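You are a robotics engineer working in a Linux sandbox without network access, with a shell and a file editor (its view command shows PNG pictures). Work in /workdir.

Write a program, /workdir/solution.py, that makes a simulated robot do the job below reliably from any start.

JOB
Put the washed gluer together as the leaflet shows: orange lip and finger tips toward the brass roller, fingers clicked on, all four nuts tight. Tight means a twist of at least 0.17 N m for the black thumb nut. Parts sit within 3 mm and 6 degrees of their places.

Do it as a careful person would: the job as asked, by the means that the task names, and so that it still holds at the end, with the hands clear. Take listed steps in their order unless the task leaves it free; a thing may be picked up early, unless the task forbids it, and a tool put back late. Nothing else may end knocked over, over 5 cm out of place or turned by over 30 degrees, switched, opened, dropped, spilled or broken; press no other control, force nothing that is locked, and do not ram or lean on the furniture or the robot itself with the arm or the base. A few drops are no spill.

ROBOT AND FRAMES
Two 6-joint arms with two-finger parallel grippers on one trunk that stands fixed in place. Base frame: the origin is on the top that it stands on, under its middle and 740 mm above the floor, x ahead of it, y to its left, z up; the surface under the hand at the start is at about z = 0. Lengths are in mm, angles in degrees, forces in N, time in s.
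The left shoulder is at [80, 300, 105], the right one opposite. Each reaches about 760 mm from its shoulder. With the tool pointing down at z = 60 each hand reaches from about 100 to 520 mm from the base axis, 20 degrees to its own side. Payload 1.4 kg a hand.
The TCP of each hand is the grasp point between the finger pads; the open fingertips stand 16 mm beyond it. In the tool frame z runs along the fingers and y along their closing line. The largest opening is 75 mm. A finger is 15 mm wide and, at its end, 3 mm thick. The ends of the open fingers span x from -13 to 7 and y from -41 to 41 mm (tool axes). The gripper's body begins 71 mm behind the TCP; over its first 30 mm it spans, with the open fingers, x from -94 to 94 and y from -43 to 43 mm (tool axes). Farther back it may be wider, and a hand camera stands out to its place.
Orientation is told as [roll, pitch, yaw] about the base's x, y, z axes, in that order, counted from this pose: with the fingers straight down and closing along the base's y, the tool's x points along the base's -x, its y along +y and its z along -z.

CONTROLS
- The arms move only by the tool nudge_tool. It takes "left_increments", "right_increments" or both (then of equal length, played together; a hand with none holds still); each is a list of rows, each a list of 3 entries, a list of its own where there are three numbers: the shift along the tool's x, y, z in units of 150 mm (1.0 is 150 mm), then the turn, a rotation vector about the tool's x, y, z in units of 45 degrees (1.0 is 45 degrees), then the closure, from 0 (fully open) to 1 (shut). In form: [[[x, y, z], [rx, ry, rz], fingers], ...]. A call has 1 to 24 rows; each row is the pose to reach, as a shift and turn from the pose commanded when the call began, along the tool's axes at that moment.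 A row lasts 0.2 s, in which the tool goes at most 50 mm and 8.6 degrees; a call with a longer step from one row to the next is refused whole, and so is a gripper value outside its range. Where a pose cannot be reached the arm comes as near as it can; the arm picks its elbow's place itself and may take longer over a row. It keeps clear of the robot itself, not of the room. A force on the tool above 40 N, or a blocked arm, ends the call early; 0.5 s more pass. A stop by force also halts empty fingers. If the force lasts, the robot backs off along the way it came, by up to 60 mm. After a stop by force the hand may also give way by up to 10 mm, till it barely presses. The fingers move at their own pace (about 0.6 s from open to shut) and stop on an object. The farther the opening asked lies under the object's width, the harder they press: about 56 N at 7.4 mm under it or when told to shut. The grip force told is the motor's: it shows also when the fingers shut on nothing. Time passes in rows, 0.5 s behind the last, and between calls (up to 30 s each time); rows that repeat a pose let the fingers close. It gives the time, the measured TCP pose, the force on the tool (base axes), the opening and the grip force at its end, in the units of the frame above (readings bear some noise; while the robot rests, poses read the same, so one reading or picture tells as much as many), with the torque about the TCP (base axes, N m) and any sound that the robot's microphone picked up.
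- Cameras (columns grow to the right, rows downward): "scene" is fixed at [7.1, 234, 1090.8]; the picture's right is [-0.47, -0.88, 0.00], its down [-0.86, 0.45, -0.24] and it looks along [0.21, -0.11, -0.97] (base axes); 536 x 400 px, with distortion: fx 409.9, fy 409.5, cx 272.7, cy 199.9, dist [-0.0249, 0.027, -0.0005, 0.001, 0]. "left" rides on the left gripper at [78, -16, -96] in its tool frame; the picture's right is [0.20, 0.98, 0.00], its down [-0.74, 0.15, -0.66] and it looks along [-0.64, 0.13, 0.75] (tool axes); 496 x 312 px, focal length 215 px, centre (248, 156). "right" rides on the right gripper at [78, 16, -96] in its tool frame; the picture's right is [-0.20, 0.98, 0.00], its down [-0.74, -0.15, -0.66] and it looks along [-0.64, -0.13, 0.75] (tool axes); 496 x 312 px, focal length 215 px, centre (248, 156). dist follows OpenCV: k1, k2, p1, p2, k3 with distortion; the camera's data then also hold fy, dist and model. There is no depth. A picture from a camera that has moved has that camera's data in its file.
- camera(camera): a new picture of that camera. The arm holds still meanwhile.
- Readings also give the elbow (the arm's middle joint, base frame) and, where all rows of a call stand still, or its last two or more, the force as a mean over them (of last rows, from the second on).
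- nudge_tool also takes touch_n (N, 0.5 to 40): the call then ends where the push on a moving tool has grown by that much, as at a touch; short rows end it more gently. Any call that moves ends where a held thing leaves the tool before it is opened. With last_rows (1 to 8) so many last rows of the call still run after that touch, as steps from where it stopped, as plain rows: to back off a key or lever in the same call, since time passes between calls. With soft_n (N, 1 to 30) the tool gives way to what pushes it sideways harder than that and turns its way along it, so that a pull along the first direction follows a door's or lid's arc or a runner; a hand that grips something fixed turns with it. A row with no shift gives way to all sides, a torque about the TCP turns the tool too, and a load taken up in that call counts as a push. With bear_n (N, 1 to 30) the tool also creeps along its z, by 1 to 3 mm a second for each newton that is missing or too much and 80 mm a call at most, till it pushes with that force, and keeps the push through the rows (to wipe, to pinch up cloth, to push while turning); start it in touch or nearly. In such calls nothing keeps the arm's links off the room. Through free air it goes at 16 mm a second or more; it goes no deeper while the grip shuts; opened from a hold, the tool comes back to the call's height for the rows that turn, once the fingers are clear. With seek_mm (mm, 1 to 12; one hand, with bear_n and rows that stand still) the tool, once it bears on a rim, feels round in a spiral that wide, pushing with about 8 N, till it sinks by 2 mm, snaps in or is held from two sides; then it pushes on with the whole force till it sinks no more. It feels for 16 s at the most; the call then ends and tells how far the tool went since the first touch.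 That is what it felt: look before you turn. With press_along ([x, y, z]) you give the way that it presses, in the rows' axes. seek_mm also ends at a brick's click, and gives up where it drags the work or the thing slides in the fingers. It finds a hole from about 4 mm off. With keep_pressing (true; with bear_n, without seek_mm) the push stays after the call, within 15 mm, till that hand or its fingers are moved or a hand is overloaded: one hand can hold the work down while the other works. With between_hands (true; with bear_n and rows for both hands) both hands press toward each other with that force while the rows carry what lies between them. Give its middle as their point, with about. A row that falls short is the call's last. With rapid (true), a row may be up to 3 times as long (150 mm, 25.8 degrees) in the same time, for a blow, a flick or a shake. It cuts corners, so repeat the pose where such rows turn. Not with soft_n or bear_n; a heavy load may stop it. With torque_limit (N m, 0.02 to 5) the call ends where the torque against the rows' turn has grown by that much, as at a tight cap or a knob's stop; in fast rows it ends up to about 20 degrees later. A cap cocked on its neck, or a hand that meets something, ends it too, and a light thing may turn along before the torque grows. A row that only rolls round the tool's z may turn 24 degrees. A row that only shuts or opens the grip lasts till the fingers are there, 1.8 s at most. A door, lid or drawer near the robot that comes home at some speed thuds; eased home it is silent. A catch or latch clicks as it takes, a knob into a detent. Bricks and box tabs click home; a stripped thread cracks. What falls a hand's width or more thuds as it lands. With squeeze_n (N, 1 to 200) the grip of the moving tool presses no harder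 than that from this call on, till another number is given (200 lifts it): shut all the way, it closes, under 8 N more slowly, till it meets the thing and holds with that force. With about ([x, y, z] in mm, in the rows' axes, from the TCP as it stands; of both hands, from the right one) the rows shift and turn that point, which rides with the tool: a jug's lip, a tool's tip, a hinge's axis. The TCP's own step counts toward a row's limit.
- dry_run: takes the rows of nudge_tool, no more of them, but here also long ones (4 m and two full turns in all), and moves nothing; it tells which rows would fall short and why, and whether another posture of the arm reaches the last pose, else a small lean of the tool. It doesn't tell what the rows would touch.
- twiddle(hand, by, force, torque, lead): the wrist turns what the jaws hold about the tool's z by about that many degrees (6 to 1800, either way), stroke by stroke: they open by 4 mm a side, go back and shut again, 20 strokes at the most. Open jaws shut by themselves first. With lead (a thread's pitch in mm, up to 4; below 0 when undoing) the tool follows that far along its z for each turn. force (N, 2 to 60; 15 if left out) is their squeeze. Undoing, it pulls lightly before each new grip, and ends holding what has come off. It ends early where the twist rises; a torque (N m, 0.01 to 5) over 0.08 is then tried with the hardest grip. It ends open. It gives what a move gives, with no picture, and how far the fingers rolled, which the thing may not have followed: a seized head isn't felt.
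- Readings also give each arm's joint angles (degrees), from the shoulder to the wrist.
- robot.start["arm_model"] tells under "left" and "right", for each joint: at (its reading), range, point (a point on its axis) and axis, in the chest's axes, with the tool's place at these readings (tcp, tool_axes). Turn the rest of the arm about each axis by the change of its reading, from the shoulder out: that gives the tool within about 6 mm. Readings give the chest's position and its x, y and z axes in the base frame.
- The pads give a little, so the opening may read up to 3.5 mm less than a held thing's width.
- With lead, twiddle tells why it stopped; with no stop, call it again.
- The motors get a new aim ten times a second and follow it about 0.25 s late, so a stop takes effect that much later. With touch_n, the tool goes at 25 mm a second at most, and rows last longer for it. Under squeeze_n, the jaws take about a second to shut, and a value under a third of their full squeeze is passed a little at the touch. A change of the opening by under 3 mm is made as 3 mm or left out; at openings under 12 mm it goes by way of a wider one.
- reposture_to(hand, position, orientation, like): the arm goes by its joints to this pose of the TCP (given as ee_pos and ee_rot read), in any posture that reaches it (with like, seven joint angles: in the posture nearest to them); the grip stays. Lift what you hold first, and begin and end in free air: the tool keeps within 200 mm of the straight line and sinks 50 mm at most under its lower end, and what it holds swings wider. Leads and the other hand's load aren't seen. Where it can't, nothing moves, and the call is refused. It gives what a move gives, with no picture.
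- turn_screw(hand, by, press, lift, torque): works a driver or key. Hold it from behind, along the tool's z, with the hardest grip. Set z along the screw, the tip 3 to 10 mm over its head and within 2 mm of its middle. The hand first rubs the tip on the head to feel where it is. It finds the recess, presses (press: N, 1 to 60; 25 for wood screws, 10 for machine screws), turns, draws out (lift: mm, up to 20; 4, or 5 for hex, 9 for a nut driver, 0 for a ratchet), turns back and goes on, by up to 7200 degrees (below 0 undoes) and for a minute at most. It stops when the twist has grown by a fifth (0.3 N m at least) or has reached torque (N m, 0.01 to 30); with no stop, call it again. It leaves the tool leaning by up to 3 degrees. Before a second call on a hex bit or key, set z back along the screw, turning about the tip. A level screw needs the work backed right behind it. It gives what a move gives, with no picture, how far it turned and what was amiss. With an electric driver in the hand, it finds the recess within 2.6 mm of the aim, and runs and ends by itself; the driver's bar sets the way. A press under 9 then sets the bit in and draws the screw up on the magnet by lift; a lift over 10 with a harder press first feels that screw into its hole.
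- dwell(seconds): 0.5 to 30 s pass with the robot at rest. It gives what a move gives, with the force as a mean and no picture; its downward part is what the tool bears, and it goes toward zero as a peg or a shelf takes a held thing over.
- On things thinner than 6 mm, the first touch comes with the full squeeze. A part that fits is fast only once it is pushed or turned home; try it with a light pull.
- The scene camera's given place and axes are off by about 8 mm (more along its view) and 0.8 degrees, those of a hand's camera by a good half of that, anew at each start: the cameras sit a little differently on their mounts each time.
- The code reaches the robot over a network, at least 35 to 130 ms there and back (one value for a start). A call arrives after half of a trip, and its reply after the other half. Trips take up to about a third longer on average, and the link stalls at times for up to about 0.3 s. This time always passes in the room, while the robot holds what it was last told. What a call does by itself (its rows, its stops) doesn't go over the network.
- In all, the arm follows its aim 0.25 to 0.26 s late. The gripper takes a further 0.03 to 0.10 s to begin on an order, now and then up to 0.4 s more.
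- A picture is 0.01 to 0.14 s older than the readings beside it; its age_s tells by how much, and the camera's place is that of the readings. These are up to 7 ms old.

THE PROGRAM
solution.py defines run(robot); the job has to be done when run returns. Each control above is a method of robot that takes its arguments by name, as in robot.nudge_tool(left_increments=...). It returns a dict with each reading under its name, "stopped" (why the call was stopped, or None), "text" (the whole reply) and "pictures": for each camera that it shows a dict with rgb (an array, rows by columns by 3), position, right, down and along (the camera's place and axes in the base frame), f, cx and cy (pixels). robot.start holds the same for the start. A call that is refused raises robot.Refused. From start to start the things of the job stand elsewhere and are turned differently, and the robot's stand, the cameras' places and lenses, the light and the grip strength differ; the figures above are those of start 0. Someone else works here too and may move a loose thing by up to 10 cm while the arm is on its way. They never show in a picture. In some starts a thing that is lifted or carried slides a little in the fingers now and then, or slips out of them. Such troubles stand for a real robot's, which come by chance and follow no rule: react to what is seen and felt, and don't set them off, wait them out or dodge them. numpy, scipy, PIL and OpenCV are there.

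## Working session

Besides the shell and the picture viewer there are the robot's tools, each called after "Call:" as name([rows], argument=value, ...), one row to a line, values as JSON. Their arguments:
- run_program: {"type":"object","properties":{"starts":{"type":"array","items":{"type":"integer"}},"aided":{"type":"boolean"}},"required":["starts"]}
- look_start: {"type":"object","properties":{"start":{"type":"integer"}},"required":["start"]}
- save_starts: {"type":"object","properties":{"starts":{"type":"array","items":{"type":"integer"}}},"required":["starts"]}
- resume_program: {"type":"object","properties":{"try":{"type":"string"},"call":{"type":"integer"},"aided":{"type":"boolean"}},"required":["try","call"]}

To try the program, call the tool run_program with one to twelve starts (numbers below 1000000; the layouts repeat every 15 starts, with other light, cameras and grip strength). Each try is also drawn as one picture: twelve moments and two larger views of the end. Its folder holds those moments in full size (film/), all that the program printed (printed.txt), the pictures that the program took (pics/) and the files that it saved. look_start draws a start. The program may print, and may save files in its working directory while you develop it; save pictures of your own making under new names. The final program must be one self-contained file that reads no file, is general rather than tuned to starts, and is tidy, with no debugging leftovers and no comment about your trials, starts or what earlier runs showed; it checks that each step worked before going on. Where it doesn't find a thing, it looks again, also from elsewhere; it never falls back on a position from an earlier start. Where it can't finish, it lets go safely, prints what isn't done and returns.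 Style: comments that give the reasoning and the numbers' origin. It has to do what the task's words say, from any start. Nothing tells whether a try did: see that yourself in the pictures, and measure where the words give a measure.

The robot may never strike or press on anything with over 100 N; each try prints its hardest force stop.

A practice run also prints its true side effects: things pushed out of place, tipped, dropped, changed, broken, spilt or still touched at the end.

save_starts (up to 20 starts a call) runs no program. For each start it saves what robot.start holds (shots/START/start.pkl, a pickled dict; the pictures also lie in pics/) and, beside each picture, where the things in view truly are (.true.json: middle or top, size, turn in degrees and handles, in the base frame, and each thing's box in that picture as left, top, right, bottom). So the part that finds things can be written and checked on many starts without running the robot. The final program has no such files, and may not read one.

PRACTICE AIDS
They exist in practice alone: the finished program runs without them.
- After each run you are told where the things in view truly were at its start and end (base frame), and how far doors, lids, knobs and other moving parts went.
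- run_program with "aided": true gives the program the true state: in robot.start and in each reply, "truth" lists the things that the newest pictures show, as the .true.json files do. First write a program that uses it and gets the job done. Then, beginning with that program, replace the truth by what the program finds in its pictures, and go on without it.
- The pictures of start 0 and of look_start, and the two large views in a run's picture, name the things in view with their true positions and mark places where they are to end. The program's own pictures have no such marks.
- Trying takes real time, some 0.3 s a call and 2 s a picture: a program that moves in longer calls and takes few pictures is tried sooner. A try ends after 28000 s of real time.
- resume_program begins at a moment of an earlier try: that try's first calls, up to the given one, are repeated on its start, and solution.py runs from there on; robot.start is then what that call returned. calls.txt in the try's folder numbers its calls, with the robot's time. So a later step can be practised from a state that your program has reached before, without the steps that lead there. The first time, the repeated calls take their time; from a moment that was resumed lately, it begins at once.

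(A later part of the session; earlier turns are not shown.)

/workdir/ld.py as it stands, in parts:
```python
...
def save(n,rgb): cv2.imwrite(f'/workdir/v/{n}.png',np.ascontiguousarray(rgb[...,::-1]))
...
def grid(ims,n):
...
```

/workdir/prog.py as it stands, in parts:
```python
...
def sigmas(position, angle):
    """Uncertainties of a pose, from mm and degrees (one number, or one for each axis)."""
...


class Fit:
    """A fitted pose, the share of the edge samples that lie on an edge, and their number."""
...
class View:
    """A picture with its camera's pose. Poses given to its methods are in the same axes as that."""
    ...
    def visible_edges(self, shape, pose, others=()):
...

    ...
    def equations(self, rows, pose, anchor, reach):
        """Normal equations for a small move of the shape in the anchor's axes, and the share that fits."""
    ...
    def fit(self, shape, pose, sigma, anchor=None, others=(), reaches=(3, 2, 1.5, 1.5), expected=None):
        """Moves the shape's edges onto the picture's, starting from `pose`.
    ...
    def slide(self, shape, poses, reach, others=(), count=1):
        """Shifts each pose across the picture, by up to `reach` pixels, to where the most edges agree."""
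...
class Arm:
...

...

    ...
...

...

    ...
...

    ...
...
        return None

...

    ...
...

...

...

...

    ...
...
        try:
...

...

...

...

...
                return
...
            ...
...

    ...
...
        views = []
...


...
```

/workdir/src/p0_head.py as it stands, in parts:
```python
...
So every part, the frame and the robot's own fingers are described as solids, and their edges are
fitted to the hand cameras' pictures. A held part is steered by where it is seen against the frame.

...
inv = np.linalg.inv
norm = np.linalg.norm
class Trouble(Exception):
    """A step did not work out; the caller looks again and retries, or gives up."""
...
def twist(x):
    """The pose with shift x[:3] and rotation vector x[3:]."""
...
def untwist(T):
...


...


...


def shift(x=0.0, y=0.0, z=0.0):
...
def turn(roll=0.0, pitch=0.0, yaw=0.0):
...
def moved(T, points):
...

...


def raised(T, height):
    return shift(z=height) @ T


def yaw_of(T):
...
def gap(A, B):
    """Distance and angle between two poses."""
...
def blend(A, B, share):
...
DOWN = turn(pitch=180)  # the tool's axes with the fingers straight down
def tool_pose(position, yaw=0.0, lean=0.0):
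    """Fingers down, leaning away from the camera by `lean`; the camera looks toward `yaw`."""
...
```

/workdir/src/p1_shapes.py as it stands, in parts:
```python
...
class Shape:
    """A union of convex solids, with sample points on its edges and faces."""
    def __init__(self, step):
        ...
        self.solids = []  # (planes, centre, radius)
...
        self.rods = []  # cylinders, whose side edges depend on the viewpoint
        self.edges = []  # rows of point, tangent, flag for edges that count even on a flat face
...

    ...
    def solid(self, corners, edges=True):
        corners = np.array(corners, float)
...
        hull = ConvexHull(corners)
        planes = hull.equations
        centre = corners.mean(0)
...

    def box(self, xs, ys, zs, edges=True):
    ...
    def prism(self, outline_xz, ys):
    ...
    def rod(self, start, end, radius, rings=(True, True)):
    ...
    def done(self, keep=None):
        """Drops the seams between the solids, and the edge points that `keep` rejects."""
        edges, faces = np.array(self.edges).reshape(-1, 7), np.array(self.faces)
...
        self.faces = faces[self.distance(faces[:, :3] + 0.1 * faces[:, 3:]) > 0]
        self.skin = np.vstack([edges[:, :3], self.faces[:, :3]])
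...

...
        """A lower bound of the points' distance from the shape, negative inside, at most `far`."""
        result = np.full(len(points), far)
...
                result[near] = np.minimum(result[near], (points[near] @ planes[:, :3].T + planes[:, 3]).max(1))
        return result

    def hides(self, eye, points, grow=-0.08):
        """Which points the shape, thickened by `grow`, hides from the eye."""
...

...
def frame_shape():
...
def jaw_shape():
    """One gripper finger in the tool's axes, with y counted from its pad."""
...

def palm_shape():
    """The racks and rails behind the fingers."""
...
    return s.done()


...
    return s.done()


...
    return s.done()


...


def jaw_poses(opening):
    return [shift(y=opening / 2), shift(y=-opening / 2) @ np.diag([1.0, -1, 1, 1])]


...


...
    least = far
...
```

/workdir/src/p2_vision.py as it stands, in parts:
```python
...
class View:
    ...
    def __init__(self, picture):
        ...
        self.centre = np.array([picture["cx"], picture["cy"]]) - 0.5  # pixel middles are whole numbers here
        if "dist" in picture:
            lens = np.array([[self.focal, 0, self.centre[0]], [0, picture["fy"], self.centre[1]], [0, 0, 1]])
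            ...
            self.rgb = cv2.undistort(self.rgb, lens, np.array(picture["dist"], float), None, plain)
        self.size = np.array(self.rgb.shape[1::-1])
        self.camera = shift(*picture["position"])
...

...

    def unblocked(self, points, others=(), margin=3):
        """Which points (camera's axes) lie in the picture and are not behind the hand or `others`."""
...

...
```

```bash
cd /workdir
python3 - <<'EOF'
import re
p='/workdir/src/p0_head.py'; s=open(p).read()
s=s.replace('''    return np.r_[T[:3, 3], Rotation.from_matrix(T[:3, :3]).as_rotvec()]
''','''    return np.concatenate([T[:3, 3], cv2.Rodrigues(T[:3, :3].copy())[0][:, 0]])


def skew(v):
    return np.array([[0, -v[2], v[1]], [v[2], 0, -v[0]], [-v[1], v[0], 0]])


def adjoint(T):
    """Takes a small motion (shift, rotation vector) from the pose's own axes into the outer ones."""
    R = T[:3, :3]
    return np.block([[R, skew(T[:3, 3]) @ R], [np.zeros((3, 3)), R]])
''')
s=s.replace('''def raised(T, height):''','''def about(point, T):
    """The motion T with its turn taken about `point`."""
    return shift(*point) @ T @ shift(*-np.asarray(point))


def raised(T, height):''')
open(p,'w').write(s)
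p='/workdir/src/p1_shapes.py'; s=open(p).read()
s=s.replace('''        edges, faces = np.array(self.edges).reshape(-1, 7), np.array(self.faces)
''','''        edges, faces = np.array(self.edges).reshape(-1, 7), np.array(self.faces)
        self.centre = (self.corners.min(0) + self.corners.max(0)) / 2
        self.half = self.corners.max(0) - self.centre
        self.radius = norm(self.corners - self.centre, axis=1).max()
''')
s=s.replace('''        self.centre = (self.skin.min(0) + self.skin.max(0)) / 2
        self.radius = norm(self.skin - self.centre, axis=1).max()
''','')
s=s.replace('''        self.rods = []''','''        self.corners = np.empty((0, 3))
        self.rods = []''')
s=s.replace('''        hull = ConvexHull(corners)
''','''        self.corners = np.vstack([self.corners, corners])
        hull = ConvexHull(corners)
''')
a=s.index('    def distance(self'); b=s.index('    def hides(')
s=s[:a]+'''    def distance(self, points, far=10.0):
        """A lower bound of the points' distance from the shape, negative inside, at most `far`."""
        result = np.full(len(points), far)
        close = np.flatnonzero((abs(points - self.centre) < self.half + far).all(1))
        for planes, centre, radius in self.solids if len(close) else ():
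            near = close[((points[close] - centre) ** 2).sum(1) < (radius + far) ** 2]
            if len(near):
                result[near] = np.minimum(result[near], (points[near] @ planes[:, :3].T + planes[:, 3]).max(1))
        return result

'''+s[b:]
a=s.index('def palm_shape')
s=s[:a]+'''def palm_shape():
    """The racks and rails behind the fingers."""
    s = Shape(4.0)
    s.box((-94, 8), (-60, 60), (-100, -61))
    return s.done()


def wrist_shape():
    """The camera on its stalk and the wrist's motors, generously."""
    s = Shape(6.0)
    s.box((8, 95), (-32, 32), (-120, -78))
    s.box((-85, 8), (-40, 40), (-230, -100))
    return s.done()


def post_shape(radius, height):
    s = Shape(6.0)
    s.rod((0, 0, 0), (0, 0, height), radius)
    return s.done()


FRAME, JAW, PALM, WRIST = frame_shape(), jaw_shape(), palm_shape(), wrist_shape()


def jaw_poses(opening):
    return [shift(y=opening / 2), shift(y=-opening / 2) @ np.diag([1.0, -1, 1, 1])]


def hand_bodies(tool, opening):
    return [(JAW, tool @ jaw) for jaw in jaw_poses(opening)] + [(PALM, tool), (WRIST, tool)]


def clearance(bodies, obstacles, far=10.0):
    """The least distance between two lists of (shape, pose), at most `far`."""
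    least = far
    for a, pose_a in bodies:
        back = inv(pose_a)
        for b, pose_b in obstacles:
            b_in_a = back @ pose_b
            # Most pairs are settled by their bounding boxes.
            if (abs(moved(b_in_a, b.centre) - a.centre) < a.half + abs(b_in_a[:3, :3]) @ b.half + far).all():
                least = min(least, a.distance(moved(b_in_a, b.skin), far).min(),
                            b.distance(moved(inv(b_in_a), a.skin), far).min())
    return least


def lowest(bodies):
    return min(moved(pose, shape.corners)[:, 2].min() for shape, pose in bodies)
'''
open(p,'w').write(s)
EOF
cat > src/p3_arm.py <<'EOF'
# ---------------------------------------------------------------------------------------------
# The arms
# ---------------------------------------------------------------------------------------------

JOINTS = [0, 1, 3, 4, 5, 6]  # the readings' third joint is a dummy
OPEN = 75.0
STIFFNESS = np.array([80.0, 85, 80, 10, 10, 10])  # N m per radian, from the joints' give under a load
FRICTION = 0.2  # degrees by which a sliding joint trails its aim
# A joint sticks up to 0.4 degrees off its aim. A shake that dies away leaves it in the middle.
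SHAKE = np.outer([0.9, -0.8, 0.7, -0.6, 0.5, -0.4, 0.3, 0], [1, 1, -1, 1, 1, 1])


class Arm:
    """One arm. Its methods take true poses and allow for the errors of the readings."""

    def __init__(self, robot, side):
        self.robot, self.side = robot, side
        self.sign = 1 if side == "left" else -1
        model, chest = robot.start["arm_model"][side], np.round(robot.start["chest position"])
        self.rest, self.limits = np.array(model["at"])[JOINTS], np.array(model["range"])[JOINTS]
        axes, points = np.array(model["axis"])[JOINTS], np.array(model["point"])[JOINTS] + chest
        self.foot = points[0] * [1, 1, 0]
        self.screws = np.zeros((6, 4, 4))
        for screw, axis, point in zip(self.screws, axes / norm(axes, axis=1, keepdims=True), points):
            screw[:3] = np.c_[skew(axis), np.cross(point, axis)]
        self.rest_pose = shift(*model["tcp"] + chest)
        self.rest_pose[:3, :3] = Rotation.from_matrix(np.array(model["tool_axes"]).T).as_matrix()
        self.set_errors(np.zeros(18))
        self.q = self.rest
        self.read(robot.start)
        self.mount = inv(self.reading) @ View(robot.start["pictures"][side]).camera
        self.aim, self.aim_known = self.reading, False  # the commanded pose, which no reply tells
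        self.goal = self.q  # where the joints are meant to be
        self.trim = np.zeros(6)  # what the aim needs beyond that, in degrees
        self.weight, self.load_point = 0.0, np.zeros(3)  # the load, and its place in the tool's axes
        self.grip = OPEN  # the opening asked for
        self.held = None

    # Kinematics

    def set_errors(self, errors):
        """The readings' errors: six joint offsets, a move of the tool and a move of the foot (radians)."""
        self.errors, self.offsets = errors, np.degrees(errors[:6])
        self.tool_error, self.foot_error = twist(errors[6:12]), about(self.foot, twist(errors[12:]))

    def forward(self, q):
        """The pose that is read at these joint angles, and the joints' motions in the tool's axes."""
        t = np.radians(q - self.rest)[:, None, None]
        turns = np.eye(4) + np.sin(t) * self.screws + (1 - np.cos(t)) * (self.screws @ self.screws)
        chain = [self.rest_pose]
        for T in turns[::-1]:
            chain.append(T @ chain[-1])
        outer = np.array(chain[5::-1])
        motions = inv(outer) @ self.screws @ outer
        return chain[-1], motions[:, [0, 1, 2, 2, 0, 1], [3, 3, 3, 1, 2, 0]].T

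    def inverse(self, pose, q):
        scale = np.array([1, 1, 1, 200, 200, 200])  # the wrist is about 200 mm long
        for _ in range(25):
            here, J = self.forward(q)
            error, J = scale * untwist(inv(here) @ pose), scale[:, None] * J
            if abs(error).max() < 0.01:
                return q
            step = np.degrees(np.linalg.solve(J.T @ J + 9 * np.eye(6), J.T @ error))
            q = q + step * min(1, 25 / abs(step).max())
        return None

    def pose_at(self, q):
        return self.foot_error @ self.forward(q + self.offsets)[0] @ self.tool_error

    def joints_for(self, pose, near=None, spare=1.0):
        """Joint angles for a true pose, or None if it would leave less than `spare` degrees to a limit."""
        if near is None:
            bearing = self.bearing_of(pose[:3, 3])
            roll = (yaw_of(pose @ DOWN) - bearing + 180) % 360 - 180
            near = np.array([-self.sign * bearing, 30, 80, 60, 90, self.sign * roll])
        q = self.inverse(inv(self.foot_error) @ pose @ inv(self.tool_error), near + self.offsets)
        return None if q is None or self.spare(q - self.offsets) < spare else q - self.offsets

    def spare(self, q):
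        return min((q - self.limits[:, 0]).min(), (self.limits[:, 1] - q).min())

    def bearing_of(self, point):
        return np.degrees(np.arctan2(point[1] - self.foot[1], point[0] - self.foot[0]))

    def lifted(self, q, height):
        """Joint angles that much higher; the tool leans outward as far as the wrist's range needs it."""
        pose = raised(self.pose_at(q), height)
        outward = turn(yaw=self.bearing_of(pose[:3, 3]))
        for lean in range(0, 50, 4):
            higher = self.joints_for(about(pose[:3, 3], outward @ turn(pitch=-lean) @ inv(outward)) @ pose, q,
                                     min(4, self.spare(q)))
            if higher is not None:
                return higher
        return None

    def give(self, q, force):
        """By how much the aim must lead the joints for the tool to exert a force at the load point."""
        pose, J = self.forward(q)
        force = (self.foot_error @ self.forward(q + self.offsets)[0])[:3, :3].T @ force
        return np.degrees(J.T @ np.r_[force, np.cross(self.load_point, force)] / 1000 / STIFFNESS)

    # Commands

    @property
    def pose(self):
        return self.pose_at(self.q)

    @property
    def lag(self):
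        """How far the load point is from its goal, in the base's axes."""
        return moved(self.pose, self.load_point) - moved(self.pose_at(self.goal), self.load_point)

    def read(self, reply):
        self.reading = shift(*reply[self.side + "_ee_pos"]) @ turn(*reply[self.side + "_ee_rot"]) @ DOWN
        self.q = self.inverse(self.reading, np.array(reply[self.side + "_joint angles"])[JOINTS])
        self.opening = reply[self.side + "_opening"]
        self.text = reply["text"]

    def rows(self, poses):
        steps = [untwist(inv(self.aim) @ pose) for pose in poses]
        return {self.side + "_increments": [[list(x[:3] / 150), list(np.degrees(x[3:]) / 45), 1 - self.grip / OPEN]
                                            for x in steps]}

    def send(self, aims):
        """Plays a row for each set of joint angles."""
        poses = [self.aim]
        for q in aims:
            last, pose = poses[-1], self.forward(q)[0]
            distance, angle = gap(last, pose)
            count = int(max(distance / 48, angle / 8.2)) + 1  # a row may be 50 mm and 8.6 degrees long
            poses += [blend(last, pose, (k + 1) / count) for k in range(count)]
        for first in range(1, len(poses), 24):
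            reply = self.robot.nudge_tool(**self.rows(poses[first:first + 24]))
            self.read(reply)
            self.aim = poses[first:first + 24][-1]
            if reply["stopped"] or "out of reach" in self.text:
                self.aim, self.aim_known, self.goal = self.reading, False, self.q
                note('STOP', self.side, reply["stopped"], [l for l in self.text.split('\n') if 'reach' in l])  # dbg
                raise Trouble(reply["stopped"] or "the pose is out of reach")

    def aim_for(self, q, push=0.0):
        return q + self.trim + self.give(q, np.array([0, 0, self.weight - push]))

    def renew_aim(self):
        """Makes the commanded pose known again by the one call that takes an absolute pose."""
        angles = Rotation.from_matrix((self.aim @ DOWN)[:3, :3]).as_euler("xyz", degrees=True)
        try:
            self.read(self.robot.reposture_to(hand=self.side, position=list(self.aim[:3, 3]),
                                              orientation=list(angles), like=list(np.insert(self.q, 2, 0))))
            self.aim_known, self.trim = True, np.zeros(6)
        except self.robot.Refused:
            pass  # settling makes up for a wrong aim, only more slowly

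    def follow(self, path, push=0.0, shake=False):
        """Goes through a list of joint angles, one a row, leading each moving joint by its friction."""
        steps = np.diff([self.goal] + list(path), axis=0)
        aims = [self.aim_for(q, push) + FRICTION * np.tanh(step / 0.05) for q, step in zip(path, steps)]
        self.goal = path[-1]
        self.send(aims + list(self.aim_for(self.goal, push) + SHAKE) if shake else aims)

    def swing(self, q, shake=False):
        """Goes by the joints, eased at both ends."""
        distance, angle = gap(self.pose_at(self.goal), self.pose_at(q))
        count = int(max(distance / 28, angle / 5, abs(q - self.goal).max() / 5)) + 2
        shares = 0.5 - 0.5 * np.cos(np.pi * np.arange(1, count + 1) / count)
        self.follow([self.goal + share * (q - self.goal) for share in shares], shake=shake)

    def straight(self, pose, step=10.0, push=0.0, shake=False):
        """Goes in a straight line, `step` mm a row."""
        start, path = self.pose_at(self.goal), [self.goal]
        distance, angle = gap(start, pose)
        count = int(max(distance, 3 * angle) / step) + 1
        for k in range(count):
            path.append(self.joints_for(blend(start, pose, (k + 1) / count), path[-1], 0))
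            if path[-1] is None:
                raise Trouble("the way is out of reach")
        self.follow(path[1:], push, shake)

    def settle(self, tolerance=0.6, shaken=False):
        """Brings the tool to its goal in free air, and learns the weight that it carries."""
        for attempt in range(5):
            if attempt or not shaken:
                self.send(self.aim_for(self.goal) + SHAKE)
            error = self.goal - self.q
            note('  settle', self.lag, error, self.weight, self.trim)  # dbg
            if norm(self.lag) < tolerance and abs(error).max() < 0.5:
                return
            per_newton = self.give(self.goal, np.array([0, 0, 1.0]))
            extra = per_newton @ error / (per_newton @ per_newton)
            # Each landing scatters by 0.3 mm, so a small miss is taken only by half.
            gain = 1.0 if norm(self.lag) > 1.5 else 0.5
            self.weight += gain * extra
            self.trim = np.clip(self.trim + 0.6 * gain * (error - extra * per_newton), -1.5, 1.5)

    def set_grip(self, opening):
        self.grip = float(np.clip(opening, 0, OPEN))
        self.read(self.robot.nudge_tool(**self.rows([self.aim] * 3)))

    def picture(self):
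        view = View(self.robot.camera(camera=self.side)["pictures"][self.side])
        view.tool, view.q, view.opening = self.pose, self.q, self.opening
        self.mount_camera(view)
        keep(self, view)  # dbg
        return view

    def mount_camera(self, view):
        view.tool = self.pose_at(view.q)
        view.camera = view.tool @ self.mount
        view.blockers = hand_bodies(inv(self.mount), view.opening)[:3]

    def calibrate_camera(self):
        """Finds the camera's place on the hand from the outlines of the fingers at three openings."""
        views = []
        for opening in (15, 45, OPEN):
            self.set_grip(opening)
            views.append(self.picture())
        for view in views:
            view.camera, view.blockers = np.eye(4), []
        told, best = inv(self.mount), Fit(None)
        prior = np.diag(sigmas(4, 0.5) ** -2.0)  # as the task gives the mount's error
        for start in [told] + [view.slide(JAW, [told @ jaw], 22)[0] @ inv(jaw)
                               for view in views[1:] for jaw in jaw_poses(view.opening)]:
            tool = start
            for reach in (8, 6, 4, 3, 2, 1.5, 1.5):
                parts = []
                for view in views:
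                    jaws = [tool @ jaw for jaw in jaw_poses(view.opening)]
                    for jaw, other in (jaws, jaws[::-1]):
                        rows = view.visible_edges(JAW, jaw, [(JAW, other)])
                        parts.append(view.equations(rows, jaw, np.eye(4), reach))
                H, g, share = (sum(column) for column in zip(*parts))
                tool = twist(np.linalg.solve(H + prior, g - prior @ untwist(tool @ inv(told)))) @ tool
            best = max(best, Fit(tool, share / len(parts)), key=lambda fit: fit.share)
        note('mount', self.side, best.share, untwist(best.pose @ inv(told)) * U)  # dbg
        self.mount = inv(best.pose)
EOF
cat > build.py <<'EOF'
import glob,sys,re
src='\n\n'.join(open(f).read() for f in sorted(glob.glob('/workdir/src/p*.py')))
if 'final' in sys.argv:
    open('/workdir/solution.py','w').write(''.join(l for l in src.splitlines(True) if not l.rstrip().endswith('# dbg')))
else:
    dev=src+'\n\n'+open('/workdir/src/dev.py').read()
    open('/workdir/prog.py','w').write(dev)
    extra=[a for a in sys.argv[1:] if a.endswith('.py')]
    open('/workdir/solution.py','w').write(dev+''.join('\n'+open(a).read() for a in extra))
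EOF
cat > src/dev.py <<'EOF'
import os, pickle, time, sys
np.set_printoptions(precision=2, suppress=True, linewidth=200)
cv2.setNumThreads(1)
U = np.array([1, 1, 1, 57.2958, 57.2958, 57.2958])
DEV = dict(n=0, robot=None, calls=0, t0=time.time(), live=False, truth=None, clock=0)
def note(*a):
    if not DEV['live']: return
    s = ' '.join(f'{x:.2f}' if isinstance(x, (float, np.floating)) else str(x) for x in a)
    with open('notes.txt', 'a') as f: f.write(f"[{DEV['calls']} p{DEV['n']-1}] {s}\n")
def keep(arm, view):
    if not DEV['live']: return
    os.makedirs('views', exist_ok=True)
    d = dict(side=arm.side, q=view.q, opening=view.opening, tool=view.tool, mount=arm.mount, errors=arm.errors, truth=DEV['truth'], pic={k: v for k, v in DEV['pic'].items() if k != 'rgb'},
             png=cv2.imencode('.png', view.rgb)[1], world=DEV['world']() if 'world' in DEV else None)
    pickle.dump(d, open(f"views/{DEV['n']:03d}.pkl", 'wb')); DEV['n'] += 1
class Spy:
    def __init__(s, r): s.r = r; s.start = r.start; s.Refused = r.Refused; DEV['live'] = True
    def __getattr__(s, name):
        def call(**k):
            DEV['calls'] += 1
            r = getattr(s.r, name)(**k)
            if name == 'camera': DEV['truth'] = r.get('truth'); DEV['pic'] = r['pictures'][k['camera']]
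            else:
                DEV['clock'] = r.get('clock', DEV['clock']); DEV['reply'] = r
                for l in r['text'].split('\n'):
                    if any(w in l for w in ('sound', 'heard', 'click', 'thud', 'crack', 'microphone')): note('SOUND', l)
            return r
        return call
EOF
grep -n "def run" -r src; python3 build.py && cat > t7.py <<'EOF'
import time; t=time.time()
from prog import *
import ld, kin
print(time.time()-t)
class R: start=ld.start(4)
for side in('left','right'):
    a=Arm(R,side); K=kin.Kin(R.start['arm_model'][side]); q=a.rest+[10,5,-8,-20,12,30]
    t=time.time(); T,J=a.forward(q); print(abs(T-K.fk(q)).max(),time.time()-t, (inv(a.mount))[:3,3])
    for yaw in(-100,0,100):
        t=time.time(); print(a.joints_for(tool_pose((330,a.sign*250,100),yaw-10*a.sign,10)),time.time()-t)
    print(a.give(a.rest,np.array([0,0,1.])))
t=time.time(); print(clearance(hand_bodies(tool_pose((0,90,58),0,10),25),[(FRAME,np.eye(4))]),time.time()-t,len(FRAME.skin))
EOF
python3 t7.py
```

```text
0.7290668487548828
2.2737367544323206e-13 0.00021576881408691406 [ -0.12  -3.07 125.53]
[ 13.48   0.65 108.49  72.01  80.07 -96.62] 0.0006043910980224609
[ 10.48   1.12 108.25  60.63  90.08   0.47] 0.0004410743713378906
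[  7.52   0.65 108.48  72.19  99.91  97.63] 0.0004286766052246094
[ 0.   -0.21 -0.15  0.27 -0.01  0.  ]
2.2737367544323206e-13 0.00019693374633789062 [  0.55  -4.42 125.12]
[  7.5    0.63 108.5   72.19  99.91  97.62] 0.0005118846893310547
[ 10.47   1.13 108.24  60.63  90.08   0.46] 0.0004360675811767578
[ 13.49   0.64 108.48  72.02  80.07 -96.6 ] 0.00043392181396484375
[-0.   -0.21 -0.14  0.3  -0.01  0.  ]
7.306216550282015 0.007860660552978516 9790
```

```bash
cd /workdir && cat > src/p5_bench.py <<'EOF'
# ---------------------------------------------------------------------------------------------
# The bench: what stands where, and how the arms get about
# ---------------------------------------------------------------------------------------------

FOOT, TRUNK = post_shape(62, 170), post_shape(45, 420)
CRUISE = 135.0  # clears the studs, the tallest thing of the kit, while the arms are not yet calibrated


class Bench:
    def __init__(self, robot):
        self.robot = robot
        self.arms = [Arm(robot, "left"), Arm(robot, "right")]
        self.frame = None  # the gluer frame's pose
        self.sightings = []  # (arm, joint angles, the frame in the tool's axes, weight matrix)
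        self.fixtures = [(FOOT, shift(*arm.foot)) for arm in self.arms] + [(TRUNK, np.eye(4))]
        self.parts = []

    def obstacles(self, without=()):
        frame = [] if self.frame is None else [(FRAME, self.frame)]
        return self.fixtures + frame + [(part.shape, part.pose) for part in self.parts
                                        if part.pose is not None and part not in without]

    # Getting about

    def bodies(self, arm, tool, opening=None):
        held = [] if arm.held is None else [(arm.held.shape, tool @ arm.held.in_hand)]
        return hand_bodies(tool, arm.opening if opening is None else opening) + held

    def way_is_free(self, arm, stops):
        """Whether the way by the joints keeps 12 mm off what is known, and above what may have been moved."""
        obstacles = self.obstacles()
        for a, b in zip(stops, stops[1:]):
            count = int(max(gap(arm.pose_at(a), arm.pose_at(b))[0] / 15, abs(a - b).max() / 5)) + 1
            for k in range(count + 1):
                bodies = self.bodies(arm, arm.pose_at(a + (b - a) * k / count))
                if lowest(bodies) < 45 or clearance(bodies, obstacles, 12.0) < 12:
                    return False
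        return True

    def robot_allows(self, arm, stops):
        """Asks the robot whether the way keeps clear of its own body."""
        path = [a + (b - a) * share for a, b in zip(stops, stops[1:]) for share in np.arange(1, 7) / 6]
        text = self.robot.dry_run(**arm.rows([arm.forward(arm.aim_for(q))[0] for q in path]))["text"]
        note('dry', text[:200]) if "fall short" in text else None  # dbg
        return "fall short" not in text

    def travel(self, arm, q, shake=False):
        """Takes the arm to these joint angles: straight if that is free, else up, across and down."""
        for height in (0, 25, 50, 80, 110, 140, 170):
            tops = [arm.pose_at(end)[2, 3] for end in (arm.goal, q)]
            level = max(tops) + height - 50
            over = [arm.lifted(end, level - top) if level > top + 3 else end for end, top in zip((arm.goal, q), tops)]
            if any(end is None for end in over):
                break
            if self.way_is_free(arm, over) and self.robot_allows(arm, [arm.goal] + over + [q]):
                if over[0] is not arm.goal:
                    arm.swing(over[0])
                if not arm.aim_known:
                    arm.renew_aim()
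                if over[1] is not q:
                    arm.swing(over[1])
                return arm.swing(q, shake)
        raise Trouble("there is no free way")

    def viewpoint(self, arm, point, distance, yaws=(0, 45, -45, 90, -90), leans=(0, 10, 20, 30, 40), floor=60):
        """Joint angles that show a point in the half of the picture that the fingers leave free."""
        in_tool = moved(arm.mount, np.array([0, -0.27, 0.96]) * distance)
        obstacles = self.obstacles()
        for yaw in yaws:
            for lean in leans:
                tool = shift(*point) @ tool_pose((0, 0, 0), arm.bearing_of(point) + yaw, lean) @ shift(*-in_tool)
                q, bodies = arm.joints_for(tool, spare=4), self.bodies(arm, tool)
                if q is not None and lowest(bodies) > floor and clearance(bodies, obstacles, 15.0) >= 15:
                    return q
        return None

    def look_at(self, arm, point, distance, **limits):
        q = self.viewpoint(arm, point, distance, **limits)
        if q is None:
            return None
        try:
            self.travel(arm, q)
        except Trouble:
            return None
        return arm.picture()

    def park(self, arm):
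        q = arm.joints_for(tool_pose(arm.foot + [250, arm.sign * 60, 185], arm.sign * 14, 15))
        if abs(q - arm.goal).max() > 5:
            self.travel(arm, q)

    # Calibration

    def add_sighting(self, arm, view, fit):
        """Refines the arms' errors and the frame's pose so that they explain all views of the frame."""
        noise = inv(fit.information + np.diag(sigmas(20, 10) ** -2.0)) + np.diag(sigmas(0.3, 0.08) ** 2)
        self.sightings.append((arm, view.q, inv(view.tool) @ fit.pose, inv(noise)))
        # Joints are off by degrees, links and feet by millimetres; the frame lies flat on the table.
        spread = np.r_[np.radians([2.0] * 6), sigmas((1.5, 0.7, 1.5), 0.3), sigmas((2, 2, 4), (0.5, 0.7, 0.5))]
        prior = np.r_[spread, spread, 1e3, 1e3, 1e3] ** -2.0
        for _ in range(3):
            H, g = np.diag(prior), -prior * np.r_[self.arms[0].errors, self.arms[1].errors, 0, 0, 0]
            for seer, q, seen, weight in self.sightings:
                back, J = inv(seer.pose_at(q)), np.zeros((6, 39))
                first = 18 * self.arms.index(seer)
                J[:, first:first + 18] = np.c_[seer.forward(q + seer.offsets)[1], np.eye(6),
                                               adjoint(back @ shift(*seer.foot))]
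                J[:, 36:] = -adjoint(back @ self.frame)[:, [0, 1, 5]]
                error = untwist(back @ self.frame @ inv(seen))
                weight = weight / (1 + error @ weight @ error / 100)
                H, g = H + J.T @ weight @ J, g + J.T @ weight @ error
            step = np.linalg.solve(H, g)
            for k, each in enumerate(self.arms):
                each.set_errors(each.errors + step[18 * k:18 * k + 18])
            self.frame = self.frame @ twist([step[36], step[37], 0, 0, 0, step[38]])
        arm.mount_camera(view)

    def sight_frame(self, arm, view):
        """Finds the frame in a picture of an arm that may still be off by degrees."""
        if self.frame is not None:
            guesses = [self.frame]
        else:
            guesses = [shift(x, y) @ turn(yaw=yaw) for x, y in blue_places(view) for yaw in range(-20, 21, 10)]
        known = sum(seer is arm for seer, *_ in self.sightings)
        tilts = (0,) if known > 1 else (-4, 0, 4)
        guesses = [about(view.tool[:3, 3], turn(a, b)) @ guess for guess in guesses for a in tilts for b in tilts]
        fits = [view.fit(FRAME, guess, sigmas(15, 5), view.tool, reaches=(8, 8, 6, 5, 4, 3, 2, 1.5, 1.5))
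                for guess in view.slide(FRAME, guesses, 15 if known > 1 else 35, count=4)]
        best = max(fits, key=lambda fit: fit.share, default=Fit(None))
        note('frame', arm.side, best.share, best.count, '' if self.frame is None or best.pose is None else untwist(inv(self.frame) @ best.pose) * U)  # dbg
        if best.share > 0.65 and best.count > 200:
            if self.frame is None:
                self.frame = shift(*best.pose[:2, 3]) @ turn(yaw=yaw_of(best.pose))
            self.add_sighting(arm, view, best)

    def calibrate(self, arm):
        """Looks at the frame from many postures, which shows the errors of the arm's readings."""
        for point in ((330, 0, 0), (330, 150, 0), (330, -150, 0)):
            view = self.look_at(arm, point if self.frame is None else self.frame[:3, 3], 330, floor=CRUISE)
            if not self.sightings or self.sightings[-1][0] is not arm:
                arm.calibrate_camera()
                arm.mount_camera(view)
            self.sight_frame(arm, view)
            if self.sightings and self.sightings[-1][0] is arm:
                break
        else:
            raise Trouble("the frame was not found")
        for x, y, distance, yaw, lean in ((0, 40, 300, 45, 10), (-30, 60, 270, 85, 0), (0, 0, 260, 20, 35),
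                                          (30, -20, 260, -10, 10), (0, 0, 300, -45, 15), (-40, 50, 280, -85, 0),
                                          (-20, -40, 270, -60, 30), (0, 70, 260, 0, 0)):
            view = self.look_at(arm, moved(self.frame, (x, arm.sign * y, 20)), distance, yaws=(yaw, 0.6 * yaw),
                                leans=range(lean, 45, 8), floor=CRUISE - 10)
            if view is not None:
                self.sight_frame(arm, view)
        note('errors', arm.side, arm.errors * np.r_[[57.3] * 6, U, U], untwist(self.frame) * U)  # dbg

    def begin(self):
        for arm in self.arms:
            arm.swing(arm.lifted(arm.goal, 70))
            arm.renew_aim()
        for arm in self.arms:
            self.calibrate(arm)
            self.park(arm)


def blue_places(view):
    r, g, b = view.rgb.astype(np.float32).transpose(2, 0, 1) + 4
    mask = cv2.morphologyEx(((b > 1.05 * g) & (b > 1.35 * r)).astype(np.uint8), cv2.MORPH_OPEN, np.ones((3, 3)))
    _, _, stats, centres = cv2.connectedComponentsWithStats(cv2.dilate(mask, np.ones((9, 9))))
    places = [view.on_plane(centre[None], 25)[0] for size, centre in zip(stats[1:, 4], centres[1:]) if size > 4000]
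    return [p[:2] + (12, 0) for p in places if 150 < p[0] < 520 and abs(p[1]) < 300]
EOF
python3 - <<'EOF'
p='/workdir/src/p2_vision.py'; s=open(p).read()
s=s.replace('''    def unblocked(''','''    def on_plane(self, uv, height=0.0):
        """The points at that height that show at these pixels (far away, if they look level or up)."""
        rays = np.c_[(uv - self.centre) / self.focal, np.ones(len(uv))] @ self.camera[:3, :3].T
        eye = self.camera[:3, 3]
        return eye + rays * (height - eye[2]) / np.minimum(rays[:, 2:], -1e-3)

    def unblocked(''')
a=s.index('        if "dist" in picture:'); b=s.index('        self.size =')
s=s[:a]+s[b:]
open(p,'w').write(s)
EOF
cat > e1.py <<'EOF'
def run(robot):
    robot = Spy(robot); b = Bench(robot)
    s = Shape(8.0); s.prism([(0,0),(10,0),(190,310),(180,310)],(-300,300)); b.fixtures.append((s.done(), shift(500,60)))
    b.begin()
    for arm in b.arms:
        for r, bearings in ((150,(-100,-20,60)),(300,(75,40,5,-30,-65)),(450,(-45,-15,15))):
            for be in bearings:
                p = arm.foot + r*np.array([np.cos(np.radians(be)), arm.sign*np.sin(np.radians(be)), 0])
                v = b.look_at(arm, p, 270, floor=125)
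                note('survey', arm.side, r, be, v is not None)
        b.park(arm)
    pickle.dump(dict(frame=b.frame, errors=[a.errors for a in b.arms], mounts=[a.mount for a in b.arms]), open('cal.pkl','wb'))
    note('cpu', time.process_time())
EOF
python3 build.py e1.py
```

```text
(no output)
```

Call:
run_program(starts=[4], aided=true)

```text
start 4: the program ran to its end; ended at 105 s after 97 calls; force stops 0; side effects: none; picture: runs/010_start4/film.png
truly, at the start (base frame, mm): nylon bearing middle [379.0, -282.0, 16.0], turned -79.0 degrees; red cheek cap middle [294.0, 482.0, 5.0], turned -75.0 degrees; bronze bearing middle [211.0, 504.0, 15.0], turned -67.0 degrees; nylon bearing middle [485.0, -356.0, 16.0], turned -68.0 degrees; red cheek cap middle [283.0, -390.0, 5.0], turned -108.0 degrees; steel glue pan middle [213.0, 280.0, 12.0], turned -98.0 degrees; brass glue roller middle [324.0, 315.0, 25.0], turned -90.0 degrees; black rubber roller middle [396.0, 315.0, 25.0], turned -90.0 degrees; orange wiper bar middle [291.0, -208.0, 8.0], turned -91.0 degrees; peg bar middle [453.0, -208.0, 11.0], turned -92.0 degrees; steel feed plate middle [106.0, -103.0, 7.0], turned -85.0 degrees; black thumb nut middle [166.0, 96.0, 7.0], turned -105.0 degrees; black thumb nut middle [224.0, 163.0, 7.0], turned -93.0 degrees; black thumb nut middle [186.0, 45.0, 7.0], turned -118.0 degrees; black thumb nut middle [214.0, -57.0, 7.0], turned -74.0 degrees; brass stripper finger middle [476.0, 19.0, 7.0], turned 17.0 degrees
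truly, at the end (base frame, mm): bronze bearing middle [253.0, 399.0, 15.0], turned -99.0 degrees; nylon bearing middle [379.0, -282.0, 16.0], turned -79.0 degrees; bronze bearing middle [211.0, 504.0, 15.0], turned -67.0 degrees; nylon bearing middle [485.0, -356.0, 16.0], turned -68.0 degrees; red cheek cap middle [283.0, -390.0, 5.0], turned -108.0 degrees; steel glue pan middle [213.0, 280.0, 12.0], turned -98.0 degrees; brass glue roller middle [324.0, 315.0, 25.0], turned -90.0 degrees; black rubber roller middle [396.0, 315.0, 25.0], turned -90.0 degrees; orange wiper bar middle [291.0, -208.0, 8.0], turned -91.0 degrees; peg bar middle [453.0, -208.0, 11.0], turned -92.0 degrees; steel feed plate middle [106.0, -103.0, 7.0], turned -85.0 degrees; black thumb nut middle [166.0, 96.0, 7.0], turned -105.0 degrees; black thumb nut middle [224.0, 163.0, 7.0], turned -93.0 degrees; black thumb nut middle [186.0, 45.0, 7.0], turned -118.0 degrees; black thumb nut middle [214.0, -57.0, 7.0], turned -74.0 degrees; brass stripper finger middle [476.0, 19.0, 7.0], turned 17.0 degrees
```

```bash
cd /workdir && cat runs/010_start4/notes.txt; cat >> ld.py <<'EOF'
def rundir(run,st=None):
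    import glob
    return sorted(glob.glob(f'/workdir/runs/{run:03d}_start{"*" if st is None else st}'))[0]
def vd(run,st,n):
    d=pickle.load(open(f'{rundir(run,st)}/views/{n:03d}.pkl','rb')); d['rgb']=cv2.imdecode(d['png'],1); return d
def nviews(run,st):
    import os
    return len(os.listdir(rundir(run,st)+'/views'))
def small(im,k): return np.ascontiguousarray(cv2.resize(im,None,fx=k,fy=k,interpolation=cv2.INTER_AREA)[::-1,::-1])
EOF
python3 -c "
from ld import *
n=nviews(10,4); save('a',grid([small(vd(10,4,i)['rgb'],.62) for i in range(n-20,n)],5))"
```

```text
[13 p3] mount left 0.93 [ 0.37 -3.35  2.15 -0.37 -0.08  0.71]
[13 p3] frame left 0.90 1339 
[16 p4] frame left 0.91 1268 [ 2.09  1.22 -0.65  0.45 -0.19  0.37]
[19 p5] frame left 0.92 1231 [-1.39 -1.35  0.   -0.03 -0.   -0.14]
[22 p6] frame left 0.91 965 [ 0.83  0.06 -0.23 -0.02 -0.04  0.05]
[25 p7] frame left 0.86 1230 [1.35 0.84 0.27 0.17 0.01 0.17]
[28 p8] frame left 0.87 1329 [-0.74  0.39 -0.65  0.27 -0.04 -0.25]
[31 p9] frame left 0.86 1123 [-0.98  0.22 -0.44  0.2  -0.03 -0.07]
[31 p9] errors left [ 0.72  0.54  0.84  0.71  1.51 -1.06 -0.9   0.1  -0.83 -0.07  0.28  0.01  0.    0.   -1.16 -0.01 -1.12  0.  ] [346.13  61.71   0.     0.     0.    -0.16]
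[42 p13] mount right 0.85 [ 2.75  2.46  5.42  0.41 -0.15  0.57]
[42 p13] frame right 0.91 1180 [-2.91  2.29 -1.35  1.74  3.19  0.74]
[45 p14] frame right 0.88 1239 [ 1.25 -2.21 -1.04  0.21  0.27 -0.32]
[48 p15] frame right 0.87 1159 [-1.8   0.56 -0.21 -0.08  0.15  0.26]
[52 p16] frame right 0.90 1129 [-0.22 -0.18  0.24  0.16  0.1  -0.05]
[55 p17] frame right 0.88 1281 [ 1.25 -1.62  0.12  0.01  0.02 -0.16]
[58 p18] frame right 0.91 1056 [ 0.05 -0.54  0.37  0.02 -0.17 -0.1 ]
[58 p18] errors right [ 1.66 -0.67  0.21 -0.2   3.11  0.68  0.89  0.23  0.62  0.24  0.17 -0.02 -0.22  1.96 -2.98 -0.53 -0.6   0.11] [348.75  62.07   0.     0.     0.     0.43]
[60 p18] survey left 150 -100 False
[60 p18] survey left 150 -20 False
[63 p19] survey left 150 60 True
[66 p20] survey left 300 75 True
[69 p21] survey left 300 40 True
[72 p22] survey left 300 5 True
[75 p23] survey left 300 -30 True
[78 p24] survey left 300 -65 True
[78 p24] survey left 450 -45 False
[78 p24] survey left 450 -15 False
[78 p24] survey left 450 15 False
[80 p24] survey right 150 -100 False
[80 p24] survey right 150 -20 False
[80 p24] survey right 150 60 False
[83 p25] survey right 300 75 True
[86 p26] survey right 300 40 True
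[89 p27] survey right 300 5 True
[92 p28] survey right 300 -30 True
[95 p29] survey right 300 -65 True
[95 p29] survey right 450 -45 False
[95 p29] survey right 450 -15 False
[95 p29] survey right 450 15 False
[97 p29] cpu 4.57
```

View /workdir/v/a.png

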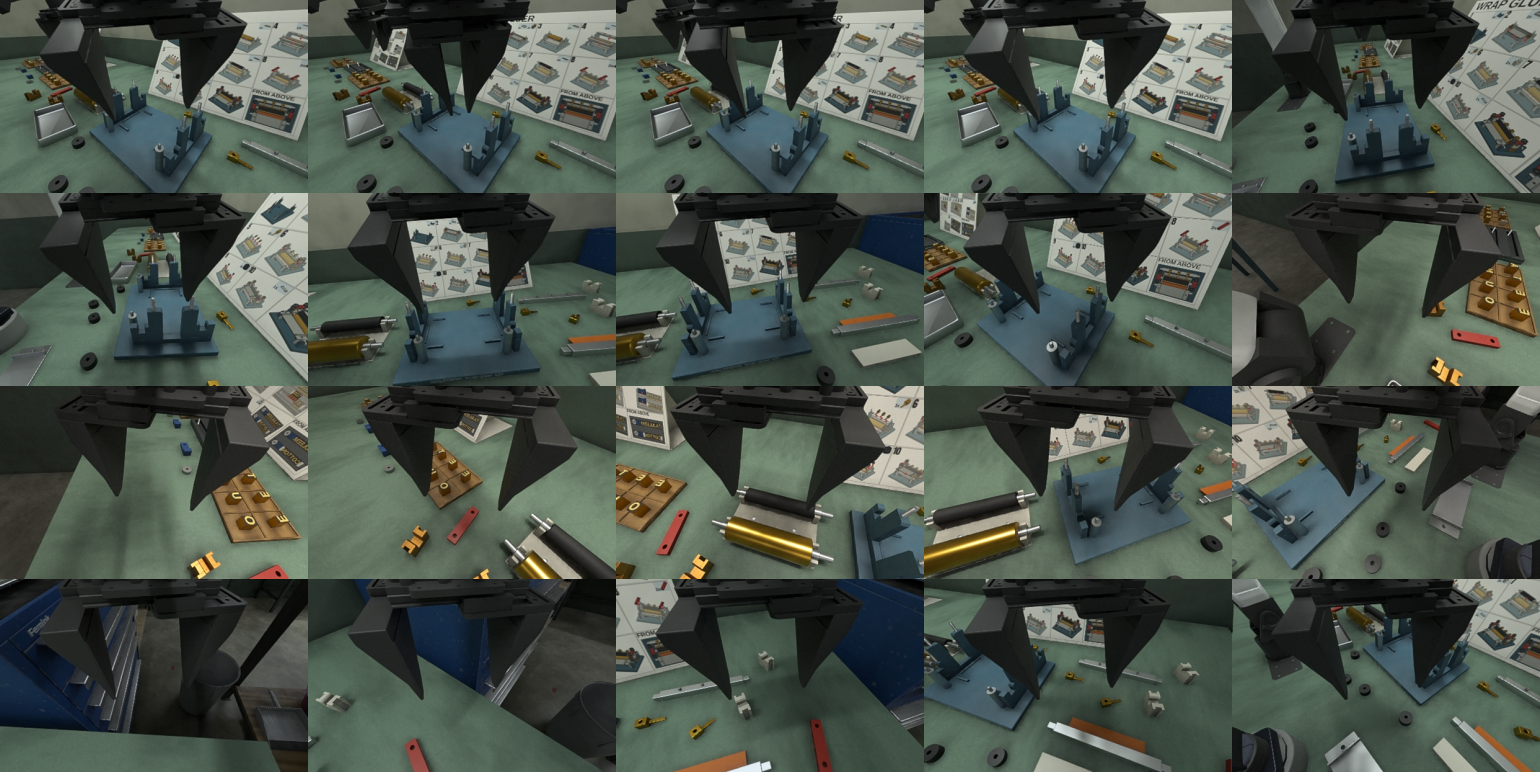

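```bash
cd /workdir && cat > e1.py <<'EOF'
SURVEY = ((180, 150, 80, 0), (290, 70, 15, 10), (390, -10, 0, 20), (360, -150, -50, 20), (280, -110, -20, 5), (160, -150, -80, 0), (200, 40, -85, 0))
def run(robot):
    robot = Spy(robot); b = Bench(robot)
    s = Shape(8.0); s.prism([(0,0),(10,0),(190,310),(180,310)],(-300,300)); b.fixtures.append((s.done(), shift(500,60)))
    b.begin()
    for arm in b.arms:
        for x, y, yaw, lean in SURVEY:
            q = arm.joints_for(tool_pose(arm.foot + [x, arm.sign * y, 160], arm.sign * yaw, lean))
            try: b.travel(arm, q); arm.picture(); note('survey', arm.side, x, y)
            except Exception as e: note('FAILED', arm.side, x, y, e)
        b.park(arm)
    pickle.dump(dict(frame=b.frame, errors=[a.errors for a in b.arms], mounts=[a.mount for a in b.arms]), open('cal.pkl','wb'))
    note('cpu', time.process_time())
EOF
python3 build.py e1.py; python3 -c "
from solution import *
import ld
class R: start=ld.start(4)
b=Bench(R)
for arm in b.arms:
  for x, y, yaw, lean in SURVEY:
    T=tool_pose(arm.foot + [x, arm.sign * y, 160], arm.sign * yaw, lean); q=arm.joints_for(T,spare=-50); print(q,arm.spare(q).round(),clearance(b.bodies(arm,T),b.obstacles(),30.))
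"
```

```text
[-45.84  -0.18  96.82  83.36  90.    34.16] 5.0 30.0
[-13.63   6.62  88.7   74.68  90.24   1.35] 13.0 30.0
[ 1.54 17.87 75.71 66.43 90.53  1.45] 22.0 30.0
[ 21.54  18.99  73.99  69.27  80.62 -27.  ] 19.0 30.0
[21.33 11.95 82.71 80.35 90.12  1.32] 8.0 30.0
[ 49.07  -3.11  99.66  83.45  90.   -30.93] 5.0 30.0
[  1.07 -14.3  109.06  85.24  90.   -83.93] 3.0 30.0
[-45.86  -0.18  96.81  83.37  90.    34.14] 5.0 30.0
[-13.64   6.62  88.69  74.69  90.24   1.35] 13.0 30.0
[ 1.53 17.88 75.69 66.43 90.52  1.44] 22.0 30.0
[ 21.53  19.    73.98  69.28  80.62 -27.  ] 19.0 30.0
[21.32 11.95 82.69 80.35 90.11  1.32] 8.0 30.0
[ 49.07  -3.11  99.65  83.46  90.   -30.92] 5.0 30.0
[  1.09 -14.3  109.06  85.25  90.   -83.91] 3.0 30.0
```

```bash
cd /workdir && sed -i 's/(180, 150, 80, 0)/(180, 150, 80, 6)/; s/(160, -150, -80, 0), (200, 40, -85, 0)/(160, -150, -80, 6), (210, 20, -70, 10)/' e1.py && python3 build.py e1.py
```

```text
(no output)
```

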